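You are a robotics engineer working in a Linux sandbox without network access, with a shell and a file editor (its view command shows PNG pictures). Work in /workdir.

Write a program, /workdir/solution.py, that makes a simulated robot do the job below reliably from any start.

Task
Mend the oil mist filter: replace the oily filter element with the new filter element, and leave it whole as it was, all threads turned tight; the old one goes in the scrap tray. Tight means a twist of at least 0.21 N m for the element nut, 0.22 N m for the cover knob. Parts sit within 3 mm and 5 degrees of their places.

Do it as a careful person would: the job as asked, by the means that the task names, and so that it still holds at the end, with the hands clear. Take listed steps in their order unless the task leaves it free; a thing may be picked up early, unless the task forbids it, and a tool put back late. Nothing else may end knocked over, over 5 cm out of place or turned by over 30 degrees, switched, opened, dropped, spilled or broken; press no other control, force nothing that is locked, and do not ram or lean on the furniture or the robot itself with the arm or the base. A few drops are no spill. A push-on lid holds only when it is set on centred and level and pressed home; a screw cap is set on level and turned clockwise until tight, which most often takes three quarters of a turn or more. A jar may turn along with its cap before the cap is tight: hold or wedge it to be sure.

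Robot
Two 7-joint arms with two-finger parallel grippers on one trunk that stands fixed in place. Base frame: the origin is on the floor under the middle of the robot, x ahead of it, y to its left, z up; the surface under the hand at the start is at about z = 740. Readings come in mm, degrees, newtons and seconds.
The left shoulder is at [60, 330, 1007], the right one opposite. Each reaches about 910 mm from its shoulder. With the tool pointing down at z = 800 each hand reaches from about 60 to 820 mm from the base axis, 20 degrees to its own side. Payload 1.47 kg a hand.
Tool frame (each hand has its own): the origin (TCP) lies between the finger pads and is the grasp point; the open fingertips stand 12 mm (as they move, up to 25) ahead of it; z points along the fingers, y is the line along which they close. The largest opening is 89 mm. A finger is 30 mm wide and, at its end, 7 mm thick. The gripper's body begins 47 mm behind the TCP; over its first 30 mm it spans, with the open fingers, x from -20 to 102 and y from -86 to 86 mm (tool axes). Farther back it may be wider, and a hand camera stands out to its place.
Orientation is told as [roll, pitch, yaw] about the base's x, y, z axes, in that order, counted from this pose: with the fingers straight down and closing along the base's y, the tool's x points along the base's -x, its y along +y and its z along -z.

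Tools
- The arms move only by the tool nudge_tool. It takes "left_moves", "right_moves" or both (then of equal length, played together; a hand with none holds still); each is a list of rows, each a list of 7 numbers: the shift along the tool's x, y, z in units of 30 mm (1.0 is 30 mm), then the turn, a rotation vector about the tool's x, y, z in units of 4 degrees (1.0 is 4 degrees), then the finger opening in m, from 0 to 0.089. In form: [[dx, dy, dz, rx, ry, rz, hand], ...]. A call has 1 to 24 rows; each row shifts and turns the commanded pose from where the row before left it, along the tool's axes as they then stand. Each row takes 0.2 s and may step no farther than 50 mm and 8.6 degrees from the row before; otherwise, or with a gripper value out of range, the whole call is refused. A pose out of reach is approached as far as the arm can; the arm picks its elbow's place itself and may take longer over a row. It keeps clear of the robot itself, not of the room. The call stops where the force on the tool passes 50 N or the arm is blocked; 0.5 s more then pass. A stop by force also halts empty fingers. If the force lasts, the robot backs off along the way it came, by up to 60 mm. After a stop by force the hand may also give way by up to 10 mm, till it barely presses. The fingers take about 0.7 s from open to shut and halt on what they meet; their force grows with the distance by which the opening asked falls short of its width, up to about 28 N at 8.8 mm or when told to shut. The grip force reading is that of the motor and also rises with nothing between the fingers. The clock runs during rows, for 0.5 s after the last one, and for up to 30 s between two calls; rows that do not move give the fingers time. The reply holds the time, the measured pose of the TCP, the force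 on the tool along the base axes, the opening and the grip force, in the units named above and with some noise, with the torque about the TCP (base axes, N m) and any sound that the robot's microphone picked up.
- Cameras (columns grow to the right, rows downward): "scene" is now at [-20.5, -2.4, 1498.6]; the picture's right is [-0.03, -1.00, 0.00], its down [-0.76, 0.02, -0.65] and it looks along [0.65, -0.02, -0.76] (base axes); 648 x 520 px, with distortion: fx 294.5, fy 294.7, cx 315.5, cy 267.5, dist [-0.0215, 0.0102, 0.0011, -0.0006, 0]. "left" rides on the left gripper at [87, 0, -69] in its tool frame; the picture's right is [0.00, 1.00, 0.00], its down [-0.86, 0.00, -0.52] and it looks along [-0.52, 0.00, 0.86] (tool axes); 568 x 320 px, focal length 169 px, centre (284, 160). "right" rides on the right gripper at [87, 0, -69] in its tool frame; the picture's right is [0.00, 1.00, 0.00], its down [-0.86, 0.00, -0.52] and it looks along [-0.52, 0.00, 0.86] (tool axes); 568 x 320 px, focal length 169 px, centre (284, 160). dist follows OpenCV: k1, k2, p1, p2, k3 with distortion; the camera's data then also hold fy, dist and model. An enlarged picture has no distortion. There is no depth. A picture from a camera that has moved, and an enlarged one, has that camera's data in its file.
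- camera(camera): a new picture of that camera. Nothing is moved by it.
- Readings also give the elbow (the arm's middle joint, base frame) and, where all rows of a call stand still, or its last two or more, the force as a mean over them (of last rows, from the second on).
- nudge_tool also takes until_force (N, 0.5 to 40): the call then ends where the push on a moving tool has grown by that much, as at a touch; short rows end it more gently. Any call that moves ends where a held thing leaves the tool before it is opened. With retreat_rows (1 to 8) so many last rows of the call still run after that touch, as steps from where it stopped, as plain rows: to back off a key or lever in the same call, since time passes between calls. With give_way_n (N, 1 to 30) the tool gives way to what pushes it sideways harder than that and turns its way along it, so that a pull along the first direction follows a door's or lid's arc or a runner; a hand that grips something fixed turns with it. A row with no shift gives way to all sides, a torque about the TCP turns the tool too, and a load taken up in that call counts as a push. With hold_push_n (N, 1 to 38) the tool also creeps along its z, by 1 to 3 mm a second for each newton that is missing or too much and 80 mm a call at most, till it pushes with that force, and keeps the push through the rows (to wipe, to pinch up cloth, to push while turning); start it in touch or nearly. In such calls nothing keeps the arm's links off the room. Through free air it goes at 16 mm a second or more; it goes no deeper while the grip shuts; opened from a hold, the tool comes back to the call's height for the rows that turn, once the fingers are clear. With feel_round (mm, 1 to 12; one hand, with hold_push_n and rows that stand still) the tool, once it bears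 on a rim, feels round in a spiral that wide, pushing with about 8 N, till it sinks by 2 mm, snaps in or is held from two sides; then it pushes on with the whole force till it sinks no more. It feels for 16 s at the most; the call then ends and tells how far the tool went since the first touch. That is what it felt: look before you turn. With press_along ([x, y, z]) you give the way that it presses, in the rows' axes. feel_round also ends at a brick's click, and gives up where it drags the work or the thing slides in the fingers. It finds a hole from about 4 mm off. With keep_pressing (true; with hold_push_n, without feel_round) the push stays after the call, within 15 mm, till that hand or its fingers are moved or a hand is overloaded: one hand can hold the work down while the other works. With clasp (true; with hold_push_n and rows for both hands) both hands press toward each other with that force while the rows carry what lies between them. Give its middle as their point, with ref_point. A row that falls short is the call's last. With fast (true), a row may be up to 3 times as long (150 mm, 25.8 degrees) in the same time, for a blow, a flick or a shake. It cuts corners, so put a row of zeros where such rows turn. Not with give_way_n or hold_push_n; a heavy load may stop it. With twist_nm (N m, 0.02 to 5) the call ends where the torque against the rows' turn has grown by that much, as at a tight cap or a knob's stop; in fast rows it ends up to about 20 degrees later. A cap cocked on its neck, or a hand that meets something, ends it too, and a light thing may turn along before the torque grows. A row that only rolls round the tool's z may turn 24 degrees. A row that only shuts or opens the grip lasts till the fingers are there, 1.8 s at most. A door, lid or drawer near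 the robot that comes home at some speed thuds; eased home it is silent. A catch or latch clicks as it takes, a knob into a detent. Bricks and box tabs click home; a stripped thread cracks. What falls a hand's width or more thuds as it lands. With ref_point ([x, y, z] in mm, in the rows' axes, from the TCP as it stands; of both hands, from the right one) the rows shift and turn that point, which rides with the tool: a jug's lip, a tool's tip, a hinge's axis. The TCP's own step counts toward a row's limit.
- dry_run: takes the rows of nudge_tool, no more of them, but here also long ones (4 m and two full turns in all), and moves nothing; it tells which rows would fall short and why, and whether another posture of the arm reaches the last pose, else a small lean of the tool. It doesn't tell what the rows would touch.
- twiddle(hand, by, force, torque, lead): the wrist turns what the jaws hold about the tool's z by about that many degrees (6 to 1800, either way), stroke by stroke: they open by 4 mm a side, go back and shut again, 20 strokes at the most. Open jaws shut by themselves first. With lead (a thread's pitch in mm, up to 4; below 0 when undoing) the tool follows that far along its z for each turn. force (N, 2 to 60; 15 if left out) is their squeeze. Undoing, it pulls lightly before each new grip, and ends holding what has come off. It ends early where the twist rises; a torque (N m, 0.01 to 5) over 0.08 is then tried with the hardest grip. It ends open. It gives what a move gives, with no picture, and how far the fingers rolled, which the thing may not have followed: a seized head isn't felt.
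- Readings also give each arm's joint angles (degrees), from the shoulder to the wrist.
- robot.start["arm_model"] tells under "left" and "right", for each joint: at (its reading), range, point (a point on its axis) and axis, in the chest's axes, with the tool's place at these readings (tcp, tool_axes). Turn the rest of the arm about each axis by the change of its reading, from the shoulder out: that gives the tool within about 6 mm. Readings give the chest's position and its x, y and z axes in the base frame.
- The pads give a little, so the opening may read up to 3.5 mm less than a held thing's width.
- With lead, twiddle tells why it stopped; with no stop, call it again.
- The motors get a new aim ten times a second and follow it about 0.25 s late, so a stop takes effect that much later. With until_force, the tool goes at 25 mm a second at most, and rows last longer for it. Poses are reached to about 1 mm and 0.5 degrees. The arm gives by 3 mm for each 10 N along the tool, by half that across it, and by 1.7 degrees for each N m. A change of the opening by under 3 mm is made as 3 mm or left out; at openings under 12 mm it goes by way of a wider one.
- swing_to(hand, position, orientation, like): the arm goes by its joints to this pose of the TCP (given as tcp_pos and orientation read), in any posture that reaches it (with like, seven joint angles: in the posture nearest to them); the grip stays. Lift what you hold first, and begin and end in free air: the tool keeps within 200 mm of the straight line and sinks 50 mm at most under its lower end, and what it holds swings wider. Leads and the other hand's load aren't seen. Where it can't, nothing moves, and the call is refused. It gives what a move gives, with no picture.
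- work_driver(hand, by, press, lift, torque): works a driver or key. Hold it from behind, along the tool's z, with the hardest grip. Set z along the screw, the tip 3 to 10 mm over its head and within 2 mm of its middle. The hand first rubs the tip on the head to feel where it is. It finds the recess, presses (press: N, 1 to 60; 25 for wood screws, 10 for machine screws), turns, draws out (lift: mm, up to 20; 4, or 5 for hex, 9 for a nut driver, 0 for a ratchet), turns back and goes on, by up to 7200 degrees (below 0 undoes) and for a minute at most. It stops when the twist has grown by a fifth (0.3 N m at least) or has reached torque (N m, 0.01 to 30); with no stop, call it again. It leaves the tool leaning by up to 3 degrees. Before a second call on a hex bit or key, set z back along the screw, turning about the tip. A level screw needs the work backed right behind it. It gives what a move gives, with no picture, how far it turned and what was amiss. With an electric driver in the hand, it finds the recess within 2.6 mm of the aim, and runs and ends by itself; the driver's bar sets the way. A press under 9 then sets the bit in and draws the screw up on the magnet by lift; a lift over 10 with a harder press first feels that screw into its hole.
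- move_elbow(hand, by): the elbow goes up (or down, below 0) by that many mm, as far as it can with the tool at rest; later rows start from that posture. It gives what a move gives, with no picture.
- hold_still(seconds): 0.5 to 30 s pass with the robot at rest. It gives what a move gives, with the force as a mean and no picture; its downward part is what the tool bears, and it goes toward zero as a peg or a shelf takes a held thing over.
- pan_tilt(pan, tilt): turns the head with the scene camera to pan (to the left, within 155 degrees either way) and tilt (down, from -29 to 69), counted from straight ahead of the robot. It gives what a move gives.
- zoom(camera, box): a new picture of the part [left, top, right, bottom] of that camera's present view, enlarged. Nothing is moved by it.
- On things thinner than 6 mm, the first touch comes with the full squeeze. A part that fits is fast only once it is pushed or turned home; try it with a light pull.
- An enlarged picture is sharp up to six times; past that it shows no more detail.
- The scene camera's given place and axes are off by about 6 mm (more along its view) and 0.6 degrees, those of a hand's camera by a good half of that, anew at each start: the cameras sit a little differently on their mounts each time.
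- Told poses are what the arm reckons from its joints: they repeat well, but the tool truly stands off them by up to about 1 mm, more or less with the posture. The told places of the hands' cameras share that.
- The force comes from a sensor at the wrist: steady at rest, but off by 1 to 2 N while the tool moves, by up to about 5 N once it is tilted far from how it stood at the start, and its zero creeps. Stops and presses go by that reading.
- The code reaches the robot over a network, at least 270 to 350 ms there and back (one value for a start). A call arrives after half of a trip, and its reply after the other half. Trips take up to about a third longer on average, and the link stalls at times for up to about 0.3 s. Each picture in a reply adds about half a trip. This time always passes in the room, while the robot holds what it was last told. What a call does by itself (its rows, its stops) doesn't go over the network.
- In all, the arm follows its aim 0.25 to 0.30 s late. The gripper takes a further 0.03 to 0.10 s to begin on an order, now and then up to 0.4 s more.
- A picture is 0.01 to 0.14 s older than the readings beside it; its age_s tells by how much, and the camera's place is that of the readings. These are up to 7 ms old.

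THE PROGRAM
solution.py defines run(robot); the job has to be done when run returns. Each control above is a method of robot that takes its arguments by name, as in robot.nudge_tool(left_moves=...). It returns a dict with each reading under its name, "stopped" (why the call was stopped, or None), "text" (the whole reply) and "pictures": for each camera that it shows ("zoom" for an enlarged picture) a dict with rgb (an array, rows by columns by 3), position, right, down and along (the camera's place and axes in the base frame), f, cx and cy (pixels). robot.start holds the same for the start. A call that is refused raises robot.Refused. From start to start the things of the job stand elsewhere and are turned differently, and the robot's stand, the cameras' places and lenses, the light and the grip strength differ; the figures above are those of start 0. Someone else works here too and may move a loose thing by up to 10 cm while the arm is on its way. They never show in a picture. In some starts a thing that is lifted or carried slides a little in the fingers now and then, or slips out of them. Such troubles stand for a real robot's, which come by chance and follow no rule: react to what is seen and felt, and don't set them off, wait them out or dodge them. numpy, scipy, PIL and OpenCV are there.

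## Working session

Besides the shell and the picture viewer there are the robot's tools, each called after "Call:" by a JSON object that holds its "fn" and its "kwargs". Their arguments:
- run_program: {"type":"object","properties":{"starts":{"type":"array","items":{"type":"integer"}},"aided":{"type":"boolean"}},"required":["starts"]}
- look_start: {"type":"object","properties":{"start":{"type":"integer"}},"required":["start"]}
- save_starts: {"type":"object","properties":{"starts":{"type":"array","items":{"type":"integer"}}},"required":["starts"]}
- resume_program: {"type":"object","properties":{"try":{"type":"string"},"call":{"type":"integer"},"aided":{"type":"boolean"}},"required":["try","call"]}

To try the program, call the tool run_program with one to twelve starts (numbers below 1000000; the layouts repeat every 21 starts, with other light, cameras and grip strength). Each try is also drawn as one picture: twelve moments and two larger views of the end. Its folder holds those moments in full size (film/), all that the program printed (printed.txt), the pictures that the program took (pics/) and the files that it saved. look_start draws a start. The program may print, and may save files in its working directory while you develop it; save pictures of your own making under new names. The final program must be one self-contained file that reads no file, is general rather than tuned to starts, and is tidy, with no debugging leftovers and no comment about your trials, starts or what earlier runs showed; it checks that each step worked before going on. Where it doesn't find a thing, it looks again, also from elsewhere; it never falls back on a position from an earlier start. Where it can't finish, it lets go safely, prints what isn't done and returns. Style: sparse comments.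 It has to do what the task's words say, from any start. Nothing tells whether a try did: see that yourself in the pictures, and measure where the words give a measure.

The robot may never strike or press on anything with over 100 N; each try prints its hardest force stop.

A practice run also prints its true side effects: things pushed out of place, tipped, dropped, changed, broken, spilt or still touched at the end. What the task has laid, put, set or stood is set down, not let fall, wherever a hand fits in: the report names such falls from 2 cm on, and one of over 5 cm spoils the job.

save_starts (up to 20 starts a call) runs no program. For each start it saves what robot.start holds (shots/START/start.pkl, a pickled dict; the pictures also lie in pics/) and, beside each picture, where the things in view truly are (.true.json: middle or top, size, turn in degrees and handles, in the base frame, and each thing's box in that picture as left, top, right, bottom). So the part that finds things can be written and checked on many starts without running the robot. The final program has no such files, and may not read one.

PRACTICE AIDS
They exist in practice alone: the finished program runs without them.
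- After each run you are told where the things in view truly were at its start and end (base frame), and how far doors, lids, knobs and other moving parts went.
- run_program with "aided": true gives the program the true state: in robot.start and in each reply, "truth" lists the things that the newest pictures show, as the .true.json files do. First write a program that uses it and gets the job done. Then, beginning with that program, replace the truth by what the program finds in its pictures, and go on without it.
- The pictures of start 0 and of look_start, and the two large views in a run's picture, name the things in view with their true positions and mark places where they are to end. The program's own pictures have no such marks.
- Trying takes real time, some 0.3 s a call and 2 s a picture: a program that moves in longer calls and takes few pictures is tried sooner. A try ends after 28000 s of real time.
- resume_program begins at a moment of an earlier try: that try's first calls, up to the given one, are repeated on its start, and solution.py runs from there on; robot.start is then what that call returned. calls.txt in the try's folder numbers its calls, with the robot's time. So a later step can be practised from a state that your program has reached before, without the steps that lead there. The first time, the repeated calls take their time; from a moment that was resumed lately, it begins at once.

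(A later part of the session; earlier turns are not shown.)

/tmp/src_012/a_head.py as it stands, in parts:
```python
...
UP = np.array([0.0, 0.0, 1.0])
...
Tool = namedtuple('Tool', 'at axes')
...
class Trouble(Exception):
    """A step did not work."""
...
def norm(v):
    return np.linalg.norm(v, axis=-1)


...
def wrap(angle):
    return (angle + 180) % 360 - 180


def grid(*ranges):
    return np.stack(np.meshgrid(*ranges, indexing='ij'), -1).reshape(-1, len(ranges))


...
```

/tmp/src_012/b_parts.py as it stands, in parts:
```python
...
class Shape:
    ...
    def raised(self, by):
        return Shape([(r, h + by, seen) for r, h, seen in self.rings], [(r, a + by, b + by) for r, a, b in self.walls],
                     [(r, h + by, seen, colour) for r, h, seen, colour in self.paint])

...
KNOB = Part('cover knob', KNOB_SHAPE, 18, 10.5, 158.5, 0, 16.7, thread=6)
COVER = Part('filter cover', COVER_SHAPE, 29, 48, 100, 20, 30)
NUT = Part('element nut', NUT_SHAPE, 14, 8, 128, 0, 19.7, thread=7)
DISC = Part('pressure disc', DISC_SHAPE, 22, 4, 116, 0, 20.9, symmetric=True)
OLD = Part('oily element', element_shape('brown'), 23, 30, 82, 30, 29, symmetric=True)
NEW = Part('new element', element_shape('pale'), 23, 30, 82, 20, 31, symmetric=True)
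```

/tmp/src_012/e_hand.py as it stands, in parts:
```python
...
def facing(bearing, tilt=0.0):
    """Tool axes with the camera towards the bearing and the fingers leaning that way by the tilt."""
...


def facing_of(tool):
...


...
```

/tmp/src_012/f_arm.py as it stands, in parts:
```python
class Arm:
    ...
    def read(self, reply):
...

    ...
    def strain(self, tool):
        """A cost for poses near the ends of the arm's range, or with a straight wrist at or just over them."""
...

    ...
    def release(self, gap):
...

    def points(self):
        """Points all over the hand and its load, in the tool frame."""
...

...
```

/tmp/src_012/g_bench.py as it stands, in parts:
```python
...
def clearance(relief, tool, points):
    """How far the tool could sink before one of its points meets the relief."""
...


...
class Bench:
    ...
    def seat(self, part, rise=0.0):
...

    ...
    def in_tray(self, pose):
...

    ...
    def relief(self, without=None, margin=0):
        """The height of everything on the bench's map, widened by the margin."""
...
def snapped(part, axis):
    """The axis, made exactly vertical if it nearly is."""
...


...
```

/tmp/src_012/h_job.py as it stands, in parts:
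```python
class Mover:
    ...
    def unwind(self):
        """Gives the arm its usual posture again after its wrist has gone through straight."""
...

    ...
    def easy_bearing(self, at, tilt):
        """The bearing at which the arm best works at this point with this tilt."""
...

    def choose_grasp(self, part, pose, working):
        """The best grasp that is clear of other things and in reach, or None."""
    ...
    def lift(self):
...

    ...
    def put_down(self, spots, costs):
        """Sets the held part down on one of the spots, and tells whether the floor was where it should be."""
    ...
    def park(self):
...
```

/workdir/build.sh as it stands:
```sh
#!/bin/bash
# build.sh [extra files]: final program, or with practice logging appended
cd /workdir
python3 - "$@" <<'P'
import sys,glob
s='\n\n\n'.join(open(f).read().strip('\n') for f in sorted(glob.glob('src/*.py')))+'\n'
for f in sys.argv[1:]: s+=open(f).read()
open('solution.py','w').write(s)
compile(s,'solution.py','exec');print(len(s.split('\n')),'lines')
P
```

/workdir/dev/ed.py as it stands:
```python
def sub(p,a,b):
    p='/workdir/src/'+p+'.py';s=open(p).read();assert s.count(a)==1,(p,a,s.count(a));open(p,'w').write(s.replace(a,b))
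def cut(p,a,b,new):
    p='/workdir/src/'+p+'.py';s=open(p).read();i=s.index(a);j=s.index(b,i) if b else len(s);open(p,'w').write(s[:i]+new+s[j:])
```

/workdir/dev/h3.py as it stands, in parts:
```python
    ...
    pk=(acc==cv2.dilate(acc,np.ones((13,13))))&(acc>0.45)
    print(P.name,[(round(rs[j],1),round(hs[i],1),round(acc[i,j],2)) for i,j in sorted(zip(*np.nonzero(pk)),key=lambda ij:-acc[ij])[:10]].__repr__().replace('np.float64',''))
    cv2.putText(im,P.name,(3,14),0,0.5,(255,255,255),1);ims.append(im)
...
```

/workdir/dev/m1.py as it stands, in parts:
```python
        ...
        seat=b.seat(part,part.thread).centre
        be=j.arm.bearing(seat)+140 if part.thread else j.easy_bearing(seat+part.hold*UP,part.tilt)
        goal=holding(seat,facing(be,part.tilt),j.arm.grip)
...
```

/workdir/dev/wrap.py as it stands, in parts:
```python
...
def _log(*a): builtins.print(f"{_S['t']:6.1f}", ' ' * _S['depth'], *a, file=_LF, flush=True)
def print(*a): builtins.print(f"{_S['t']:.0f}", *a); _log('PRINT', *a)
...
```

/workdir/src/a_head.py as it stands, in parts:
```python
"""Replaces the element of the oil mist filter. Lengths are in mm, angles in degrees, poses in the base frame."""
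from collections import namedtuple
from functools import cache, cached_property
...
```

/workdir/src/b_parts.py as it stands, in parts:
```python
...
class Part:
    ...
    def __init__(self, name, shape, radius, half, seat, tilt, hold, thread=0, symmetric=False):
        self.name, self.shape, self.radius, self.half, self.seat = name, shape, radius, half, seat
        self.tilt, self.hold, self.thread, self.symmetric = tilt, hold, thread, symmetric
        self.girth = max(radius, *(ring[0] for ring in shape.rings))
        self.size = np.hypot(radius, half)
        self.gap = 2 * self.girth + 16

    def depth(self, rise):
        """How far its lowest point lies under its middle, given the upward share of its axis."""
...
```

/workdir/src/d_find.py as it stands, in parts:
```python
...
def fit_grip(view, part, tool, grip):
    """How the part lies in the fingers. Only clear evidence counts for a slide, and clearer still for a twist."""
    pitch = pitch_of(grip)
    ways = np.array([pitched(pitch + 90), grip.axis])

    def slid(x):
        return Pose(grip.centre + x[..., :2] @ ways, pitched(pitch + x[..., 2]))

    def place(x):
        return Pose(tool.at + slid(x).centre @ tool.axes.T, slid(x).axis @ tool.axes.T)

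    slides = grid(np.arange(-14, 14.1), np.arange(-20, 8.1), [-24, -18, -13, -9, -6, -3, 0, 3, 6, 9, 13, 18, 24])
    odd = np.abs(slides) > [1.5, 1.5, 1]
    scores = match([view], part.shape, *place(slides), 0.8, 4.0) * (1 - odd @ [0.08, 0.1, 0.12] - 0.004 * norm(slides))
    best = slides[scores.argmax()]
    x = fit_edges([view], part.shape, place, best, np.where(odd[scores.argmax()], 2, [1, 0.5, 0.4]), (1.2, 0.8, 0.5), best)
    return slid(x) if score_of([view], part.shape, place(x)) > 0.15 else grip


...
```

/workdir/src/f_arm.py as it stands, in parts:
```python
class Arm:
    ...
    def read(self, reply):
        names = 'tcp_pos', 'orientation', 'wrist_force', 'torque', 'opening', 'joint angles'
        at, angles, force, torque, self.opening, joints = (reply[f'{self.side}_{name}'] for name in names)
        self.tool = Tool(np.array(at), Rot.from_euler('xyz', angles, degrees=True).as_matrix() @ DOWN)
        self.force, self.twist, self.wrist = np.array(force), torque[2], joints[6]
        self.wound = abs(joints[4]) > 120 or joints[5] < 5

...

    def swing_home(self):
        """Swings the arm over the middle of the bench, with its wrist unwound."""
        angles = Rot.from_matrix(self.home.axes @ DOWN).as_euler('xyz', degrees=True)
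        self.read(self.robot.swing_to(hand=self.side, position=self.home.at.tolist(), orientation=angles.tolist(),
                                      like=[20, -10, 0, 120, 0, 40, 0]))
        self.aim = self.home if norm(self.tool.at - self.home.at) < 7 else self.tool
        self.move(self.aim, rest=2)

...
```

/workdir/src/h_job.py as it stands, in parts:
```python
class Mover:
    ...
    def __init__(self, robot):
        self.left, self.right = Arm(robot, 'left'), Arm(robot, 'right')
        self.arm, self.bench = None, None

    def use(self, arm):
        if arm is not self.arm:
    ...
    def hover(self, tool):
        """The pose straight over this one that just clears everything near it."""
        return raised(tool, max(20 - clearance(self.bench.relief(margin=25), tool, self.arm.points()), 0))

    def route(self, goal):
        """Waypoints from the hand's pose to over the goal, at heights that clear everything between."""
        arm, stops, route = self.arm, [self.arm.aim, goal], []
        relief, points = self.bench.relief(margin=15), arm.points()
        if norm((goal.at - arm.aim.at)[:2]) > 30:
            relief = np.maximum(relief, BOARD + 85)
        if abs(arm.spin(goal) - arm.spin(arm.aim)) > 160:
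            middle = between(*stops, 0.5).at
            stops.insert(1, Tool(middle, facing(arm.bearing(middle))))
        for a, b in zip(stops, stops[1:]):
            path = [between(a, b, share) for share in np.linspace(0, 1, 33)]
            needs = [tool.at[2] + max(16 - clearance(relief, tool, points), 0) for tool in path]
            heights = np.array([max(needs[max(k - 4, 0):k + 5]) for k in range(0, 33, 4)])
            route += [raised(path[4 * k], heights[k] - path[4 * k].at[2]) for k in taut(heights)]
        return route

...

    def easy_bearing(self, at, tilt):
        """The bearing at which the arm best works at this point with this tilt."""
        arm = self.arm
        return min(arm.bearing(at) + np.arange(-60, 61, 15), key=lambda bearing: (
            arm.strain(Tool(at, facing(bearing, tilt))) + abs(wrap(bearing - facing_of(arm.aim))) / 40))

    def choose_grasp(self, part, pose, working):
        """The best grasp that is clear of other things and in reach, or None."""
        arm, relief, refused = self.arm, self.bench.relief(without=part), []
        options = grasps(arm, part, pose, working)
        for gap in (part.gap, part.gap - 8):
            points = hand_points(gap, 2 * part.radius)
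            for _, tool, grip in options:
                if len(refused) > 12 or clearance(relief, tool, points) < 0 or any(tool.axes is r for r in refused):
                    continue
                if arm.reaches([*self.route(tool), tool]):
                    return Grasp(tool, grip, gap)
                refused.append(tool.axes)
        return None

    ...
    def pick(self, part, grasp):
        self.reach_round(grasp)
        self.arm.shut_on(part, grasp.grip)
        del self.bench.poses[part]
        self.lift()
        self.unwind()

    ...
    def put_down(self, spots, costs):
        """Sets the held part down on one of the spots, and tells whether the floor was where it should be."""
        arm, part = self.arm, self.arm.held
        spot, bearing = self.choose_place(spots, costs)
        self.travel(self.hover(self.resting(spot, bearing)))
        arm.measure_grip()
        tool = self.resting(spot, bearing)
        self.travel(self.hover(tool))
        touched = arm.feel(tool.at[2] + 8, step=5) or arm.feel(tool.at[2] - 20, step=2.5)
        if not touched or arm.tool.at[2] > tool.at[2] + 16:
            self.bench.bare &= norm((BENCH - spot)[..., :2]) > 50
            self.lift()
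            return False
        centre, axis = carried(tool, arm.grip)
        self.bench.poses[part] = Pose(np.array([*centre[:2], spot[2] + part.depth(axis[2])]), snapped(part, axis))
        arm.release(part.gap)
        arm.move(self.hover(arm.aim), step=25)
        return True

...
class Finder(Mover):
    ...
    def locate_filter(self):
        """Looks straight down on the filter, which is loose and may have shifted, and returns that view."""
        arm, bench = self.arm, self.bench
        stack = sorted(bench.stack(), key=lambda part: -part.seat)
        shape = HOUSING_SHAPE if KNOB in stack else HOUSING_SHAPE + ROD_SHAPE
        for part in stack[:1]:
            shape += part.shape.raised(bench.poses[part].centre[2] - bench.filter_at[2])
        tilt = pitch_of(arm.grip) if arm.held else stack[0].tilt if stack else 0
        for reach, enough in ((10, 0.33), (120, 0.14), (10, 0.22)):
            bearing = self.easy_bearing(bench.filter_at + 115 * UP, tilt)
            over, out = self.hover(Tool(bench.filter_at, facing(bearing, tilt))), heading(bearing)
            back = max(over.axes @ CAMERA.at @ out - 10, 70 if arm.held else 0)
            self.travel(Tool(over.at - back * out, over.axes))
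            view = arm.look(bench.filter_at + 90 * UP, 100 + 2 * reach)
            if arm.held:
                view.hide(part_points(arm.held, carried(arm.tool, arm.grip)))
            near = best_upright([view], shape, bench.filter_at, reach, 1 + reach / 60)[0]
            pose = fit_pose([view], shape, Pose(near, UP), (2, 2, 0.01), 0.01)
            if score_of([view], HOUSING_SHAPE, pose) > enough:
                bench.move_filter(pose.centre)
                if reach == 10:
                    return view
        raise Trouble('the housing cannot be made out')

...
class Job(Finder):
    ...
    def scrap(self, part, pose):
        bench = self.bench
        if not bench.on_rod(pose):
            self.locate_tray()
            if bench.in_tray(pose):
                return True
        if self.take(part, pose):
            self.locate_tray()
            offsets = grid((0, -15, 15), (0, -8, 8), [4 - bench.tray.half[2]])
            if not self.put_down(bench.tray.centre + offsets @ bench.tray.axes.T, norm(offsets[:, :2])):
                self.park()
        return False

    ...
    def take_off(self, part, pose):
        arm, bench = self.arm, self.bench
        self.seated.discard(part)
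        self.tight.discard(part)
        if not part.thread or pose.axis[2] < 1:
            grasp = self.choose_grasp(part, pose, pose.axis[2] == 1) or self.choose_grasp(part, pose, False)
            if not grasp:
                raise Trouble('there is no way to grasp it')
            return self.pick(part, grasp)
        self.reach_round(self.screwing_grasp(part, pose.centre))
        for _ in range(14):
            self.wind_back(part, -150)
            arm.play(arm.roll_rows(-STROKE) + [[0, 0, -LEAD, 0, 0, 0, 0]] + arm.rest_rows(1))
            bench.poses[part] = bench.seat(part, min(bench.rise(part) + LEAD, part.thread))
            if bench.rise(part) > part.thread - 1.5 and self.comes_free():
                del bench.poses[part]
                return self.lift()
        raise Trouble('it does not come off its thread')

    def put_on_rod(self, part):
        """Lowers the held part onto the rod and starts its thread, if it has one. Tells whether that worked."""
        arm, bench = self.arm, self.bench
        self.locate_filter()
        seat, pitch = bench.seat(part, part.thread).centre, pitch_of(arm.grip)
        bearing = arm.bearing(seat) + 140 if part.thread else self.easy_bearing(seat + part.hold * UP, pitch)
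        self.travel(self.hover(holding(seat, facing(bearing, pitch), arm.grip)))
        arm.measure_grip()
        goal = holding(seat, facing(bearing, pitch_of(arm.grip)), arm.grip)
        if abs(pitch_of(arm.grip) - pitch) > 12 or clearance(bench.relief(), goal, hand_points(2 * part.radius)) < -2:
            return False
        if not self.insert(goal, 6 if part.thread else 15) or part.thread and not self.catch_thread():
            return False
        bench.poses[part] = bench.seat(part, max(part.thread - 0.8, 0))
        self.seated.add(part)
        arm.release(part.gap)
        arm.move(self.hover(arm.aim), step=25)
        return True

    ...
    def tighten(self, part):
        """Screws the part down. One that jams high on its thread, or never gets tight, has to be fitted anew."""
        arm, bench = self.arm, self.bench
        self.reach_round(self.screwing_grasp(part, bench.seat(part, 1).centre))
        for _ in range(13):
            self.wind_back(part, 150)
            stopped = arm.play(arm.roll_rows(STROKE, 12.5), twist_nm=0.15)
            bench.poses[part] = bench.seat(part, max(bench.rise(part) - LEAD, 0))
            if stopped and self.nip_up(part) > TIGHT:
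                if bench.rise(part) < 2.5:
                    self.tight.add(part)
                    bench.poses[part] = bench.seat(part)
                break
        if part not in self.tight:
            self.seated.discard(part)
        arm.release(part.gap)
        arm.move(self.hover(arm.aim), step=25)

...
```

```bash
cd /workdir && python3 - <<'E'
exec(open('dev/ed.py').read())
sub('b_parts',"        self.gap = 2 * self.girth + 16\n","        self.gap = 2 * self.girth + 16\n        self.overlap = half + 22 - hold\n")
sub('d_find',"""    slides = grid(np.arange(-14, 14.1), np.arange(-20, 8.1), [-24, -18, -13, -9, -6, -3, 0, 3, 6, 9, 13, 18, 24])
""","""    twists = [-24, -18, -13, -9, -6, -3, 0, 3, 6, 9, 13, 18, 24]
    slides = grid(np.arange(-14, 14.1), np.arange(-max(round(part.overlap), 14), 8.1), twists)
""")
sub('f_arm',"self.wound = abs(joints[4]) > 120 or joints[5] < 5","self.wound = abs(joints[2]) > 90 or abs(joints[4]) > 120 or joints[5] < 5")
sub('f_arm',"""    def swing_home(self):""","""    def headroom(self):
        \"\"\"The height to keep over other things; a load may slide down unnoticed.\"\"\"
        return max(20, self.held.overlap + 6) if self.held else 20

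    def swing_home(self):""")
sub('h_job',"""        return raised(tool, max(20 - clearance(self.bench.relief(margin=25), tool, self.arm.points()), 0))""",
"""        return raised(tool, max(self.arm.headroom() - clearance(self.bench.relief(margin=25), tool, self.arm.points()), 0))""")
sub('h_job',"max(16 - clearance(relief, tool, points), 0)","max(arm.headroom() - 4 - clearance(relief, tool, points), 0)")
sub('h_job',"""        self.arm, self.bench = None, None
""","""        self.arm, self.bench = None, None
        self.turned = defaultdict(float)
""")
sub('a_head',"from collections import namedtuple","from collections import defaultdict, namedtuple")
sub('h_job',"""        \"\"\"Gives the arm its usual posture again after its wrist has gone through straight.\"\"\"""","""        \"\"\"Gives the arm its usual posture again if its joints have wound up.\"\"\"""")
cut('h_job',"    def easy_bearing(","    def choose_grasp(",'''    def easy_bearing(self, at, tilt, wish, weight):
        """The bearing at which the arm works well at this point and tilt, given a cost for each degree off the wish."""
        return min(self.arm.bearing(at) + np.arange(-60, 61, 3), key=lambda bearing: (
            self.arm.strain(Tool(at, facing(bearing, tilt))) + weight * abs(wrap(bearing - wish))))

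''')
sub('h_job',"""        del self.bench.poses[part]
        self.lift()
        self.unwind()""","""        self.turned[part] -= facing_of(grasp.tool)
        del self.bench.poses[part]
        self.lift()
        self.unwind()""")
sub('h_job',"""snapped(part, axis))
        arm.release(part.gap)""","""snapped(part, axis))
        self.turned[part] += bearing
        arm.release(part.gap)""")
sub('h_job',"self.easy_bearing(bench.filter_at + 115 * UP, tilt)","self.easy_bearing(bench.filter_at + 115 * UP, tilt, facing_of(arm.aim), 0.025)")
sub('h_job',"""        bearing = arm.bearing(seat) + 140 if part.thread else self.easy_bearing(seat + part.hold * UP, pitch)
""","""        if part.thread:
            bearing = arm.bearing(seat) + 140
        else:
            bearing = self.easy_bearing(seat + part.hold * UP, pitch, -self.turned[part], 0.05 if part is NEW else 0.3)
""")
sub('h_job',"""                return self.lift()
        raise Trouble('it does not come off its thread')""","""                return self.lift()
        bench.poses[part] = bench.seat(part)
        raise Trouble('it does not come off its thread')""")
sub('h_job',"bench.seat(part, 1).centre))\n        for _ in range(13)","bench.seat(part).centre))\n        for _ in range(14)")
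sub('h_job',"""            if bench.in_tray(pose):
                return True
""","""            if bench.in_tray(pose) and (part in self.seated or not self.choose_grasp(part, pose, False)):
                return True
""")
sub('h_job',"""            if not self.put_down(bench.tray.centre + offsets @ bench.tray.axes.T, norm(offsets[:, :2])):
                self.park()""","""            if self.put_down(bench.tray.centre + offsets @ bench.tray.axes.T, norm(offsets[:, :2])):
                self.seated.add(part)
            else:
                self.park()""")
E
cat > dev/fault.py <<'E'


_rng = np.random.default_rng(0); _plan = {}
def _mkplan(job):
    global _rng
    _rng = np.random.default_rng(int(sum(job.left.robot.start['left_tcp_pos']) * 10) + SEED)
    for k in _rng.permutation(len(WHO))[:NDROP]:
        part = WHO[k]
        _plan[part] = 'put_down' if part is OLD else 'put_on_rod' if part is NEW else _rng.choice(['put_down', 'put_on_rod'])
    builtins.print('plan', {p.name: str(w) for p, w in _plan.items()})
def fault(k):
    job = _S['job']
    if not _S.get('planned'): _S['planned'] = 1; _mkplan(job)
    arm = job.arm; key = arm and f'{arm.side}_moves'
    if not arm or not arm.held or key not in k or 'until_force' in k or len(k[key]) < 5: return
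    st = _S['stack']
    where = _plan.get(arm.held)
    if not where or 'insert' in st or 'catch_thread' in st: return
    if where not in st and not (arm.held is OLD and 'locate_tray' in st and _rng.random() < 0.6): return
    rows = k[key]; n = int(_rng.integers(1, min(len(rows), 17)))
    _log('FAULT drop', arm.held.name); builtins.print(f"{_S['t']:.0f} FAULT")
    del _plan[arm.held]
    wide = min((arm.opening + 14) / 1000, 0.089)
    tail = [r[:6] + [wide] for r in rows[n:n + 2]] + [[0] * 6 + [wide]] + [[0] * 7] * 4
    return {key: rows[:n] + tail}
SEED, NDROP, WHO = 1, 3, [KNOB, COVER, NUT, DISC, OLD, NEW]
E
cd dev && python3 m1.py 2>&1 | sed 's/np.float64//g; s/array//g' | tail -3; sed -i 's/j.easy_bearing(seat+part.hold\*UP,part.tilt)/j.easy_bearing(seat+part.hold*UP,part.tilt,0,0.05)/' m1.py;  python3 m1.py 2>&1 | sed 's/np.float64//g; s/array//g' | grep -A11 "H (690, 80" | tail -6; cd ..; ./build.sh dev/wrap.py dev/fault.py
```

```text
    be=j.arm.bearing(seat)+140 if part.thread else j.easy_bearing(seat+part.hold*UP,part.tilt)
                                                   ~~~~~~~~~~~~~~^^^^^^^^^^^^^^^^^^^^^^^^^^^^^
TypeError: Mover.easy_bearing() missing 2 required positional arguments: 'wish' and 'weight'
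   put new element -22 26.5 (([21., 34.,  0., 95., -0., 31.,  0.]), (0.0)) (([21., 26.,  1., 85., -0., 49.,  0.]), (0.0)) [690.  80. 995.]
   put pressure disc -22 1.0 (([21., 48.,  0., 60., -0., 72.,  0.]), (0.0)) (([22., 48.,  0., 50., -0., 83.,  0.]), (0.0)) [690.   80.  951.9]
   put element nut 118 9.5 (([ 31.,  48., -17.,  58.,  13.,  75., 134.]), (0.0)) (([ 29.,  49., -15.,  49.,  12.,  84., 136.]), (0.0)) [690.   80.  954.7]
   put filter cover -22 40.9 (([21., 32.,  0., 94., -0., 34.,  0.]), (0.0)) (([21., 25.,  1., 80., -0., 55.,  0.]), (0.0)) [ 690.   80. 1031.]
   put cover knob 118 8.5 (([ 30.,  48., -16.,  54.,  12.,  80., 135.]), (0.0)) (([ 29.,  49., -15.,  48.,  11.,  84., 136.]), (0.0)) [690.  80. 956.]
[4, 4, 4, 4, 4]
1579 lines
```

Call:
{"fn": "run_program", "kwargs": {"starts": [0,1,2,4,5,6,7,9,10,11,14,18], "aided": true}}

```text
start 0: the program ran to its end; ended at 1050 s after 555 calls; force stops 0; side effects: none; picture: runs/014_start0/film.png
truly, at the start (base frame, mm): new filter element middle [687.0, -18.0, 780.0], turned 30.0 degrees; pressure disc middle [590.0, 180.0, 866.0], turned -90.0 degrees; filter cover middle [590.0, 180.0, 850.0], turned -90.0 degrees; element nut middle [590.0, 180.0, 878.0], turned -90.0 degrees; cover knob middle [590.0, 180.0, 908.0], turned -90.0 degrees; oily filter element middle [590.0, 180.0, 832.0], turned -90.0 degrees; scrap top [535.0, -90.0, 754.0], turned -90.0 degrees; scrap tray middle [535.0, -90.0, 767.0], turned -90.0 degrees
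truly, at the end (base frame, mm): new filter element middle [590.0, 180.0, 832.0], turned 43.0 degrees; pressure disc middle [522.0, 215.0, 760.0], turned -85.0 degrees; filter cover middle [582.0, 40.0, 798.0], turned -103.0 degrees; element nut middle [519.0, 399.0, 758.0], turned -93.0 degrees; cover knob middle [580.0, 320.0, 760.0], turned 13.0 degrees; oily filter element middle [536.0, -89.0, 784.0], turned 169.0 degrees; scrap top [535.0, -90.0, 754.0], turned -90.0 degrees
plan {'pressure disc': 'put_on_rod', 'cover knob': 'put_on_rod', 'filter cover': 'put_on_rod'}
479 FAULT
484 pressure disc: it slipped out of the fingers
521 pressure disc: there is no way to grasp it
564 pressure disc: there is no way to grasp it
607 pressure disc: there is no way to grasp it
650 pressure disc: there is no way to grasp it
692 pressure disc: there is no way to grasp it
735 pressure disc: there is no way to grasp it
779 pressure disc: there is no way to grasp it
821 pressure disc: there is no way to grasp it
864 pressure disc: there is no way to grasp it
906 pressure disc: there is no way to grasp it
949 pressure disc: there is no way to grasp it
992 pressure disc: there is no way to grasp it
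1036 pressure disc: there is no way to grasp it
1041 Stopped: it keeps going wrong. Not done: fit the pressure disc; fit the element nut; fit the filter cover; fit the cover knob.

start 1: the program ran to its end; ended at 1290 s after 607 calls; force stops 0; side effects: none; picture: runs/014_start1/film.png
truly, at the start (base frame, mm): new filter element middle [732.0, 23.0, 780.0], turned -171.0 degrees; pressure disc middle [590.0, 180.0, 866.0], turned -90.0 degrees; filter cover middle [590.0, 180.0, 850.0], turned -90.0 degrees; element nut middle [590.0, 180.0, 878.0], turned -90.0 degrees; cover knob middle [590.0, 180.0, 908.0], turned -90.0 degrees; oily filter element middle [590.0, 180.0, 832.0], turned -90.0 degrees; scrap top [535.0, -90.0, 754.0], turned -90.0 degrees; scrap tray middle [535.0, -90.0, 767.0], turned -90.0 degrees
truly, at the end (base frame, mm): new filter element middle [589.0, 179.0, 832.0], turned -162.0 degrees; pressure disc middle [589.0, 180.0, 866.0], turned -90.0 degrees; filter cover middle [589.0, 180.0, 850.0], turned -90.0 degrees; element nut middle [589.0, 180.0, 878.0], turned 23.0 degrees; cover knob middle [589.0, 180.0, 908.0], turned 161.0 degrees; oily filter element middle [533.0, -90.0, 784.0], turned -5.0 degrees; scrap top [535.0, -90.0, 754.0], turned -90.0 degrees
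plan {'element nut': 'put_on_rod', 'oily element': 'put_down', 'cover knob': 'put_on_rod'}
379 FAULT
384 oily element: it slipped out of the fingers
643 FAULT
646 element nut: it slipped out of the fingers
988 FAULT
993 cover knob: it slipped out of the fingers
1284 The filter is mended.

start 2: the program ran to its end; ended at 1186 s after 551 calls; force stops 0; side effects: none; picture: runs/014_start2/film.png
truly, at the start (base frame, mm): new filter element middle [765.0, -29.0, 780.0], turned 76.0 degrees; pressure disc middle [640.0, 130.0, 866.0], turned -90.0 degrees; filter cover middle [640.0, 130.0, 850.0], turned -90.0 degrees; element nut middle [640.0, 130.0, 878.0], turned -90.0 degrees; cover knob middle [640.0, 130.0, 908.0], turned -90.0 degrees; oily filter element middle [640.0, 130.0, 832.0], turned -90.0 degrees; scrap top [585.0, -140.0, 754.0], turned -90.0 degrees
truly, at the end (base frame, mm): new filter element middle [640.0, 130.0, 832.0], turned 65.0 degrees; pressure disc middle [640.0, 131.0, 866.0], turned -85.0 degrees; filter cover middle [639.0, 130.0, 850.0], turned -89.0 degrees; element nut middle [640.0, 131.0, 878.0], turned 174.0 degrees; cover knob middle [640.0, 131.0, 908.0], turned 95.0 degrees; oily filter element middle [588.0, -139.0, 784.0], turned -52.0 degrees; scrap top [585.0, -140.0, 754.0], turned -90.0 degrees
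plan {'element nut': 'put_on_rod', 'pressure disc': 'put_on_rod', 'new element': 'put_on_rod'}
442 FAULT
447 new element: it slipped out of the fingers
551 FAULT
555 pressure disc: it slipped out of the fingers
643 FAULT
648 element nut: it slipped out of the fingers
685 element nut: it slipped out of the fingers
1181 The filter is mended.

start 4: the program ran to its end; ended at 1242 s after 639 calls; force stops 0; side effects: none; picture: runs/014_start4/film.png
truly, at the start (base frame, mm): new filter element middle [808.0, -9.0, 780.0], turned 155.0 degrees; pressure disc middle [690.0, 130.0, 866.0], turned -90.0 degrees; filter cover middle [690.0, 130.0, 850.0], turned -90.0 degrees; element nut middle [690.0, 130.0, 878.0], turned -90.0 degrees; cover knob middle [690.0, 130.0, 908.0], turned -90.0 degrees; oily filter element middle [690.0, 130.0, 832.0], turned -90.0 degrees; scrap top [635.0, -140.0, 754.0], turned -90.0 degrees; scrap tray middle [635.0, -140.0, 767.0], turned -90.0 degrees
truly, at the end (base frame, mm): new filter element middle [690.0, 130.0, 832.0], turned 139.0 degrees; pressure disc middle [616.0, 192.0, 759.0], turned -86.0 degrees; filter cover middle [728.0, 265.0, 798.0], turned -74.0 degrees; element nut middle [602.0, 18.0, 758.0], turned 29.0 degrees; cover knob middle [598.0, 241.0, 760.0], turned 23.0 degrees; oily filter element middle [635.0, -139.0, 784.0], turned -142.0 degrees; scrap top [635.0, -140.0, 754.0], turned -90.0 degrees
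plan {'cover knob': 'put_down', 'pressure disc': 'put_on_rod', 'new element': 'put_on_rod'}
134 FAULT
138 cover knob: it slipped out of the fingers
551 FAULT
555 new element: it slipped out of the fingers
654 FAULT
659 pressure disc: it slipped out of the fingers
697 pressure disc: there is no way to grasp it
740 pressure disc: there is no way to grasp it
783 pressure disc: there is no way to grasp it
826 pressure disc: there is no way to grasp it
869 pressure disc: there is no way to grasp it
914 pressure disc: there is no way to grasp it
959 pressure disc: there is no way to grasp it
1002 pressure disc: there is no way to grasp it
1045 pressure disc: there is no way to grasp it
1088 pressure disc: there is no way to grasp it
1135 pressure disc: there is no way to grasp it
1181 pressure disc: there is no way to grasp it
1228 pressure disc: there is no way to grasp it
1235 Stopped: it keeps going wrong. Not done: fit the pressure disc; fit the element nut; fit the filter cover; fit the cover knob.

start 5: the program ran to its end; ended at 982 s after 457 calls; force stops 0; side effects: none; picture: runs/014_start5/film.png
truly, at the start (base frame, mm): new filter element middle [691.0, 147.0, 780.0], turned -95.0 degrees; pressure disc middle [590.0, 180.0, 866.0], turned -90.0 degrees; filter cover middle [590.0, 180.0, 850.0], turned -90.0 degrees; element nut middle [590.0, 180.0, 878.0], turned -90.0 degrees; cover knob middle [590.0, 180.0, 908.0], turned -90.0 degrees; oily filter element middle [590.0, 180.0, 832.0], turned -90.0 degrees; scrap top [535.0, -90.0, 754.0], turned -90.0 degrees; scrap tray middle [535.0, -90.0, 767.0], turned -90.0 degrees; mist filter housing middle [590.0, 180.0, 828.0], turned -90.0 degrees
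truly, at the end (base frame, mm): new filter element middle [589.0, 180.0, 832.0], turned -99.0 degrees; pressure disc middle [589.0, 180.0, 866.0], turned -87.0 degrees; filter cover middle [589.0, 180.0, 850.0], turned -91.0 degrees; element nut middle [589.0, 180.0, 878.0], turned 112.0 degrees; cover knob middle [589.0, 180.0, 908.0], turned 102.0 degrees; oily filter element middle [535.0, -89.0, 784.0], turned -130.0 degrees; scrap top [535.0, -90.0, 754.0], turned -90.0 degrees
plan {'pressure disc': 'put_down', 'new element': 'put_on_rod', 'element nut': 'put_down'}
300 FAULT
305 element nut: it slipped out of the fingers
343 FAULT
349 pressure disc: it slipped out of the fingers
438 FAULT
441 new element: it slipped out of the fingers
976 The filter is mended.

start 6: the program ran to its end; ended at 1516 s after 752 calls; force stops 0; side effects: none; picture: runs/014_start6/film.png
truly, at the start (base frame, mm): new filter element middle [679.0, 34.0, 780.0], turned -26.0 degrees; pressure disc middle [590.0, 180.0, 866.0], turned -90.0 degrees; filter cover middle [590.0, 180.0, 850.0], turned -90.0 degrees; element nut middle [590.0, 180.0, 878.0], turned -90.0 degrees; cover knob middle [590.0, 180.0, 908.0], turned -90.0 degrees; oily filter element middle [590.0, 180.0, 832.0], turned -90.0 degrees; scrap top [535.0, -90.0, 754.0], turned -90.0 degrees; scrap tray middle [535.0, -90.0, 767.0], turned -90.0 degrees
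truly, at the end (base frame, mm): new filter element middle [589.0, 180.0, 832.0], turned -17.0 degrees; pressure disc middle [589.0, 181.0, 866.0], turned -32.0 degrees; filter cover middle [590.0, 181.0, 850.0], turned -32.0 degrees; element nut middle [590.0, 180.0, 878.0], turned -113.0 degrees; cover knob middle [360.0, 188.0, 750.0], turned 90.0 degrees; oily filter element middle [536.0, -90.0, 784.0], turned -130.0 degrees; scrap top [535.0, -90.0, 754.0], turned -90.0 degrees
plan {'pressure disc': 'put_on_rod', 'cover knob': 'put_on_rod', 'filter cover': 'put_on_rod'}
459 FAULT
464 pressure disc: it slipped out of the fingers
493 pressure disc: the fingers met something on the way to it
508 pressure disc: the fingers met something on the way to it
750 FAULT
755 filter cover: it slipped out of the fingers
801 filter cover: the fingers met something on the way to it
959 cover knob: the fingers did not close on it
979 cover knob: the fingers did not close on it
997 cover knob: the fingers did not close on it
1014 cover knob: the fingers did not close on it
1030 cover knob: the fingers did not close on it
1110 cover knob: the fingers did not close on it
1242 FAULT
1246 cover knob: it slipped out of the fingers
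1290 cover knob: there is no way to grasp it
1342 cover knob: there is no way to grasp it
1394 cover knob: there is no way to grasp it
1447 cover knob: there is no way to grasp it
1500 cover knob: there is no way to grasp it
1508 Stopped: it keeps going wrong. Not done: fit the cover knob.

start 7: the program ran to its end; ended at 884 s after 423 calls; force stops 1, the hardest at 53 N; side effects: none; picture: runs/014_start7/film.png
truly, at the start (base frame, mm): new filter element middle [729.0, -124.0, 780.0], turned 20.0 degrees; pressure disc middle [590.0, 80.0, 866.0], turned -90.0 degrees; filter cover middle [590.0, 80.0, 850.0], turned -90.0 degrees; element nut middle [590.0, 80.0, 878.0], turned -90.0 degrees; cover knob middle [590.0, 80.0, 908.0], turned -90.0 degrees; oily filter element middle [590.0, 80.0, 832.0], turned -90.0 degrees; scrap top [539.0, -106.0, 754.0], turned -73.0 degrees; scrap tray middle [539.0, -106.0, 767.0], turned -73.0 degrees; mist filter housing middle [590.0, 80.0, 828.0], turned -90.0 degrees
truly, at the end (base frame, mm): new filter element middle [729.0, -124.0, 780.0], turned 20.0 degrees; pressure disc middle [590.0, 80.0, 866.0], turned -90.0 degrees; filter cover middle [590.0, 80.0, 850.0], turned -90.0 degrees; element nut middle [590.0, 80.0, 878.0], turned -90.0 degrees; cover knob middle [331.0, 769.0, 758.0], turned -160.0 degrees; oily filter element middle [590.0, 80.0, 832.0], turned -90.0 degrees; scrap top [539.0, -106.0, 754.0], turned -73.0 degrees; scrap tray middle [539.0, -106.0, 767.0], turned -73.0 degrees; mist filter housing middle [590.0, 80.0, 828.0], turned -90.0 degrees; mist filter kit board middle [620.0, 80.0, 749.0], turned -90.0 degrees; mist filter leaflet middle [890.0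, 80.0, 873.0], turned -90.0 degrees; wool carton middle [934.0, -20.0, 1235.0], turned -93.0 degrees
plan {'cover knob': 'put_down', 'filter cover': 'put_on_rod', 'new element': 'put_on_rod'}
145 FAULT
152 cover knob: it slipped out of the fingers
214 cover knob: the fingers did not close on it
273 cover knob: the fingers did not close on it
334 cover knob: the fingers did not close on it
381 cover knob: there is no way to grasp it
448 cover knob: the fingers did not close on it
512 cover knob: the fingers did not close on it
575 cover knob: the fingers did not close on it
635 cover knob: the fingers did not close on it
682 cover knob: there is no way to grasp it
732 cover knob: there is no way to grasp it
796 cover knob: the fingers did not close on it
860 cover knob: the fingers did not close on it
875 cover knob: the arm was stopped on its way
877 Stopped: it keeps going wrong. Not done: take off the cover knob; take off the filter cover; take off the element nut; take off the pressure disc; put the oily element in the scrap tray; fit the new element; fit the pressure disc; fit the element nut; fit the filter cover; fit the cover knob.

start 9: the program ran to its end; ended at 1347 s after 634 calls; force stops 0; side effects: none; picture: runs/014_start9/film.png
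truly, at the start (base frame, mm): new filter element middle [725.0, -49.0, 780.0], turned 8.0 degrees; pressure disc middle [590.0, 80.0, 866.0], turned -90.0 degrees; filter cover middle [590.0, 80.0, 850.0], turned -90.0 degrees; element nut middle [590.0, 80.0, 878.0], turned -90.0 degrees; cover knob middle [590.0, 80.0, 908.0], turned -90.0 degrees; oily filter element middle [590.0, 80.0, 832.0], turned -90.0 degrees; scrap top [544.0, -102.0, 754.0], turned -176.0 degrees; mist filter housing middle [590.0, 80.0, 828.0], turned -90.0 degrees; scrap tray middle [544.0, -102.0, 767.0], turned -176.0 degrees; mist filter kit board middle [620.0, 80.0, 749.0], turned -90.0 degrees
truly, at the end (base frame, mm): new filter element middle [589.0, 81.0, 832.0], turned 100.0 degrees; pressure disc middle [589.0, 80.0, 866.0], turned -60.0 degrees; filter cover middle [589.0, 81.0, 850.0], turned -91.0 degrees; element nut middle [589.0, 80.0, 878.0], turned 15.0 degrees; cover knob middle [589.0, 80.0, 908.0], turned 105.0 degrees; oily filter element middle [543.0, -100.0, 784.0], turned 177.0 degrees; scrap top [544.0, -102.0, 754.0], turned -176.0 degrees
plan {'new element': 'put_on_rod', 'pressure disc': 'put_on_rod', 'oily element': 'put_down'}
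348 pressure disc: it slipped out of the fingers
452 FAULT
457 oily element: it slipped out of the fingers
616 FAULT
620 new element: it slipped out of the fingers
766 FAULT
769 pressure disc: it slipped out of the fingers
872 element nut: it slipped out of the fingers
904 element nut: the fingers did not close on it
1341 The filter is mended.

start 10: the program ran to its end; ended at 1291 s after 611 calls; force stops 0; side effects: mf oily was dropped, not set down; picture: runs/014_start10/film.png
truly, at the start (base frame, mm): new filter element middle [691.0, -56.0, 780.0], turned -114.0 degrees; pressure disc middle [690.0, 80.0, 866.0], turned -90.0 degrees; filter cover middle [690.0, 80.0, 850.0], turned -90.0 degrees; element nut middle [690.0, 80.0, 878.0], turned -90.0 degrees; cover knob middle [690.0, 80.0, 908.0], turned -90.0 degrees; oily filter element middle [690.0, 80.0, 832.0], turned -90.0 degrees; scrap top [635.0, -190.0, 754.0], turned -90.0 degrees
truly, at the end (base frame, mm): new filter element middle [690.0, 81.0, 832.0], turned -104.0 degrees; pressure disc middle [691.0, 81.0, 866.0], turned -89.0 degrees; filter cover middle [690.0, 80.0, 850.0], turned -111.0 degrees; element nut middle [690.0, 81.0, 878.0], turned 36.0 degrees; cover knob middle [690.0, 81.0, 908.0], turned 74.0 degrees; oily filter element middle [635.0, -189.0, 784.0], turned -156.0 degrees; scrap top [635.0, -190.0, 754.0], turned -90.0 degrees
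plan {'filter cover': 'put_down', 'oily element': 'put_down', 'cover knob': 'put_on_rod'}
181 FAULT
186 filter cover: it slipped out of the fingers
462 FAULT
467 oily element: it slipped out of the fingers
692 element nut: the fingers did not close on it
967 FAULT
970 cover knob: it slipped out of the fingers
1284 The filter is mended.

start 11: the program ran to its end; ended at 785 s after 379 calls; force stops 0; side effects: mf knob on the floor; picture: runs/014_start11/film.png
truly, at the start (base frame, mm): new filter element middle [777.0, -41.0, 780.0], turned 18.0 degrees; pressure disc middle [640.0, 130.0, 866.0], turned -90.0 degrees; filter cover middle [640.0, 130.0, 850.0], turned -90.0 degrees; element nut middle [640.0, 130.0, 878.0], turned -90.0 degrees; cover knob middle [640.0, 130.0, 908.0], turned -90.0 degrees; oily filter element middle [640.0, 130.0, 832.0], turned -90.0 degrees; scrap top [585.0, -140.0, 754.0], turned -90.0 degrees; scrap tray middle [585.0, -140.0, 767.0], turned -90.0 degrees
truly, at the end (base frame, mm): new filter element middle [777.0, -41.0, 780.0], turned 18.0 degrees; pressure disc middle [640.0, 130.0, 866.0], turned -90.0 degrees; filter cover middle [640.0, 130.0, 850.0], turned -90.0 degrees; element nut middle [640.0, 130.0, 878.0], turned -90.0 degrees; oily filter element middle [640.0, 130.0, 832.0], turned -90.0 degrees; scrap top [585.0, -140.0, 754.0], turned -90.0 degrees
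plan {'new element': 'put_on_rod', 'pressure disc': 'put_on_rod', 'cover knob': 'put_down'}
137 FAULT
142 cover knob: it slipped out of the fingers
190 cover knob: there is no way to grasp it
241 cover knob: there is no way to grasp it
289 cover knob: there is no way to grasp it
337 cover knob: there is no way to grasp it
386 cover knob: there is no way to grasp it
433 cover knob: there is no way to grasp it
480 cover knob: there is no way to grasp it
527 cover knob: there is no way to grasp it
574 cover knob: there is no way to grasp it
622 cover knob: there is no way to grasp it
672 cover knob: there is no way to grasp it
721 cover knob: there is no way to grasp it
772 cover knob: there is no way to grasp it
778 Stopped: it keeps going wrong. Not done: take off the cover knob; take off the filter cover; take off the element nut; take off the pressure disc; put the oily element in the scrap tray; fit the new element; fit the pressure disc; fit the element nut; fit the filter cover; fit the cover knob.

start 14: the program ran to its end; ended at 932 s after 440 calls; force stops 0; side effects: none; picture: runs/014_start14/film.png
truly, at the start (base frame, mm): new filter element middle [662.0, 0.0, 780.0], turned 12.0 degrees; pressure disc middle [640.0, 130.0, 866.0], turned -90.0 degrees; filter cover middle [640.0, 130.0, 850.0], turned -90.0 degrees; element nut middle [640.0, 130.0, 878.0], turned -90.0 degrees; cover knob middle [640.0, 130.0, 908.0], turned -90.0 degrees; oily filter element middle [640.0, 130.0, 832.0], turned -90.0 degrees; scrap top [585.0, -140.0, 754.0], turned -90.0 degrees; scrap tray middle [585.0, -140.0, 767.0], turned -90.0 degrees
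truly, at the end (base frame, mm): new filter element middle [662.0, 0.0, 780.0], turned 12.0 degrees; pressure disc middle [640.0, 130.0, 866.0], turned -90.0 degrees; filter cover middle [640.0, 130.0, 850.0], turned -90.0 degrees; element nut middle [640.0, 130.0, 878.0], turned -90.0 degrees; cover knob middle [629.0, 150.0, 908.0], turned 123.0 degrees; oily filter element middle [640.0, 130.0, 832.0], turned -90.0 degrees; scrap top [585.0, -140.0, 754.0], turned -90.0 degrees
plan {'filter cover': 'put_on_rod', 'element nut': 'put_down', 'cover knob': 'put_down'}
136 FAULT
141 cover knob: it slipped out of the fingers
203 cover knob: the fingers did not close on it
266 cover knob: the fingers did not close on it
328 cover knob: the fingers did not close on it
374 cover knob: there is no way to grasp it
422 cover knob: there is no way to grasp it
470 cover knob: there is no way to grasp it
534 cover knob: the fingers did not close on it
597 cover knob: the fingers did not close on it
660 cover knob: the fingers did not close on it
724 cover knob: the fingers did not close on it
788 cover knob: the fingers did not close on it
857 cover knob: the fingers did not close on it
920 cover knob: the fingers did not close on it
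924 Stopped: it keeps going wrong. Not done: take off the cover knob; take off the filter cover; take off the element nut; take off the pressure disc; put the oily element in the scrap tray; fit the new element; fit the pressure disc; fit the element nut; fit the filter cover; fit the cover knob.

start 18: the program ran to its end; ended at 1096 s after 511 calls; force stops 0; side effects: none; picture: runs/014_start18/film.png
truly, at the start (base frame, mm): new filter element middle [808.0, 174.0, 780.0], turned -155.0 degrees; pressure disc middle [690.0, 230.0, 866.0], turned -90.0 degrees; filter cover middle [690.0, 230.0, 850.0], turned -90.0 degrees; element nut middle [690.0, 230.0, 878.0], turned -90.0 degrees; cover knob middle [690.0, 230.0, 908.0], turned -90.0 degrees; oily filter element middle [690.0, 230.0, 832.0], turned -90.0 degrees; scrap top [635.0, -40.0, 754.0], turned -90.0 degrees; mist filter housing middle [690.0, 230.0, 828.0], turned -90.0 degrees
truly, at the end (base frame, mm): new filter element middle [689.0, 230.0, 832.0], turned -177.0 degrees; pressure disc middle [690.0, 230.0, 866.0], turned -71.0 degrees; filter cover middle [689.0, 230.0, 850.0], turned -111.0 degrees; element nut middle [689.0, 230.0, 878.0], turned 0.0 degrees; cover knob middle [689.0, 230.0, 908.0], turned 96.0 degrees; oily filter element middle [635.0, -39.0, 784.0], turned -113.0 degrees; scrap top [635.0, -40.0, 754.0], turned -90.0 degrees
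plan {'element nut': 'put_on_rod', 'pressure disc': 'put_down', 'filter cover': 'put_down'}
180 FAULT
185 filter cover: it slipped out of the fingers
409 FAULT
416 pressure disc: it slipped out of the fingers
588 FAULT
592 element nut: it slipped out of the fingers
1090 The filter is mended.
```

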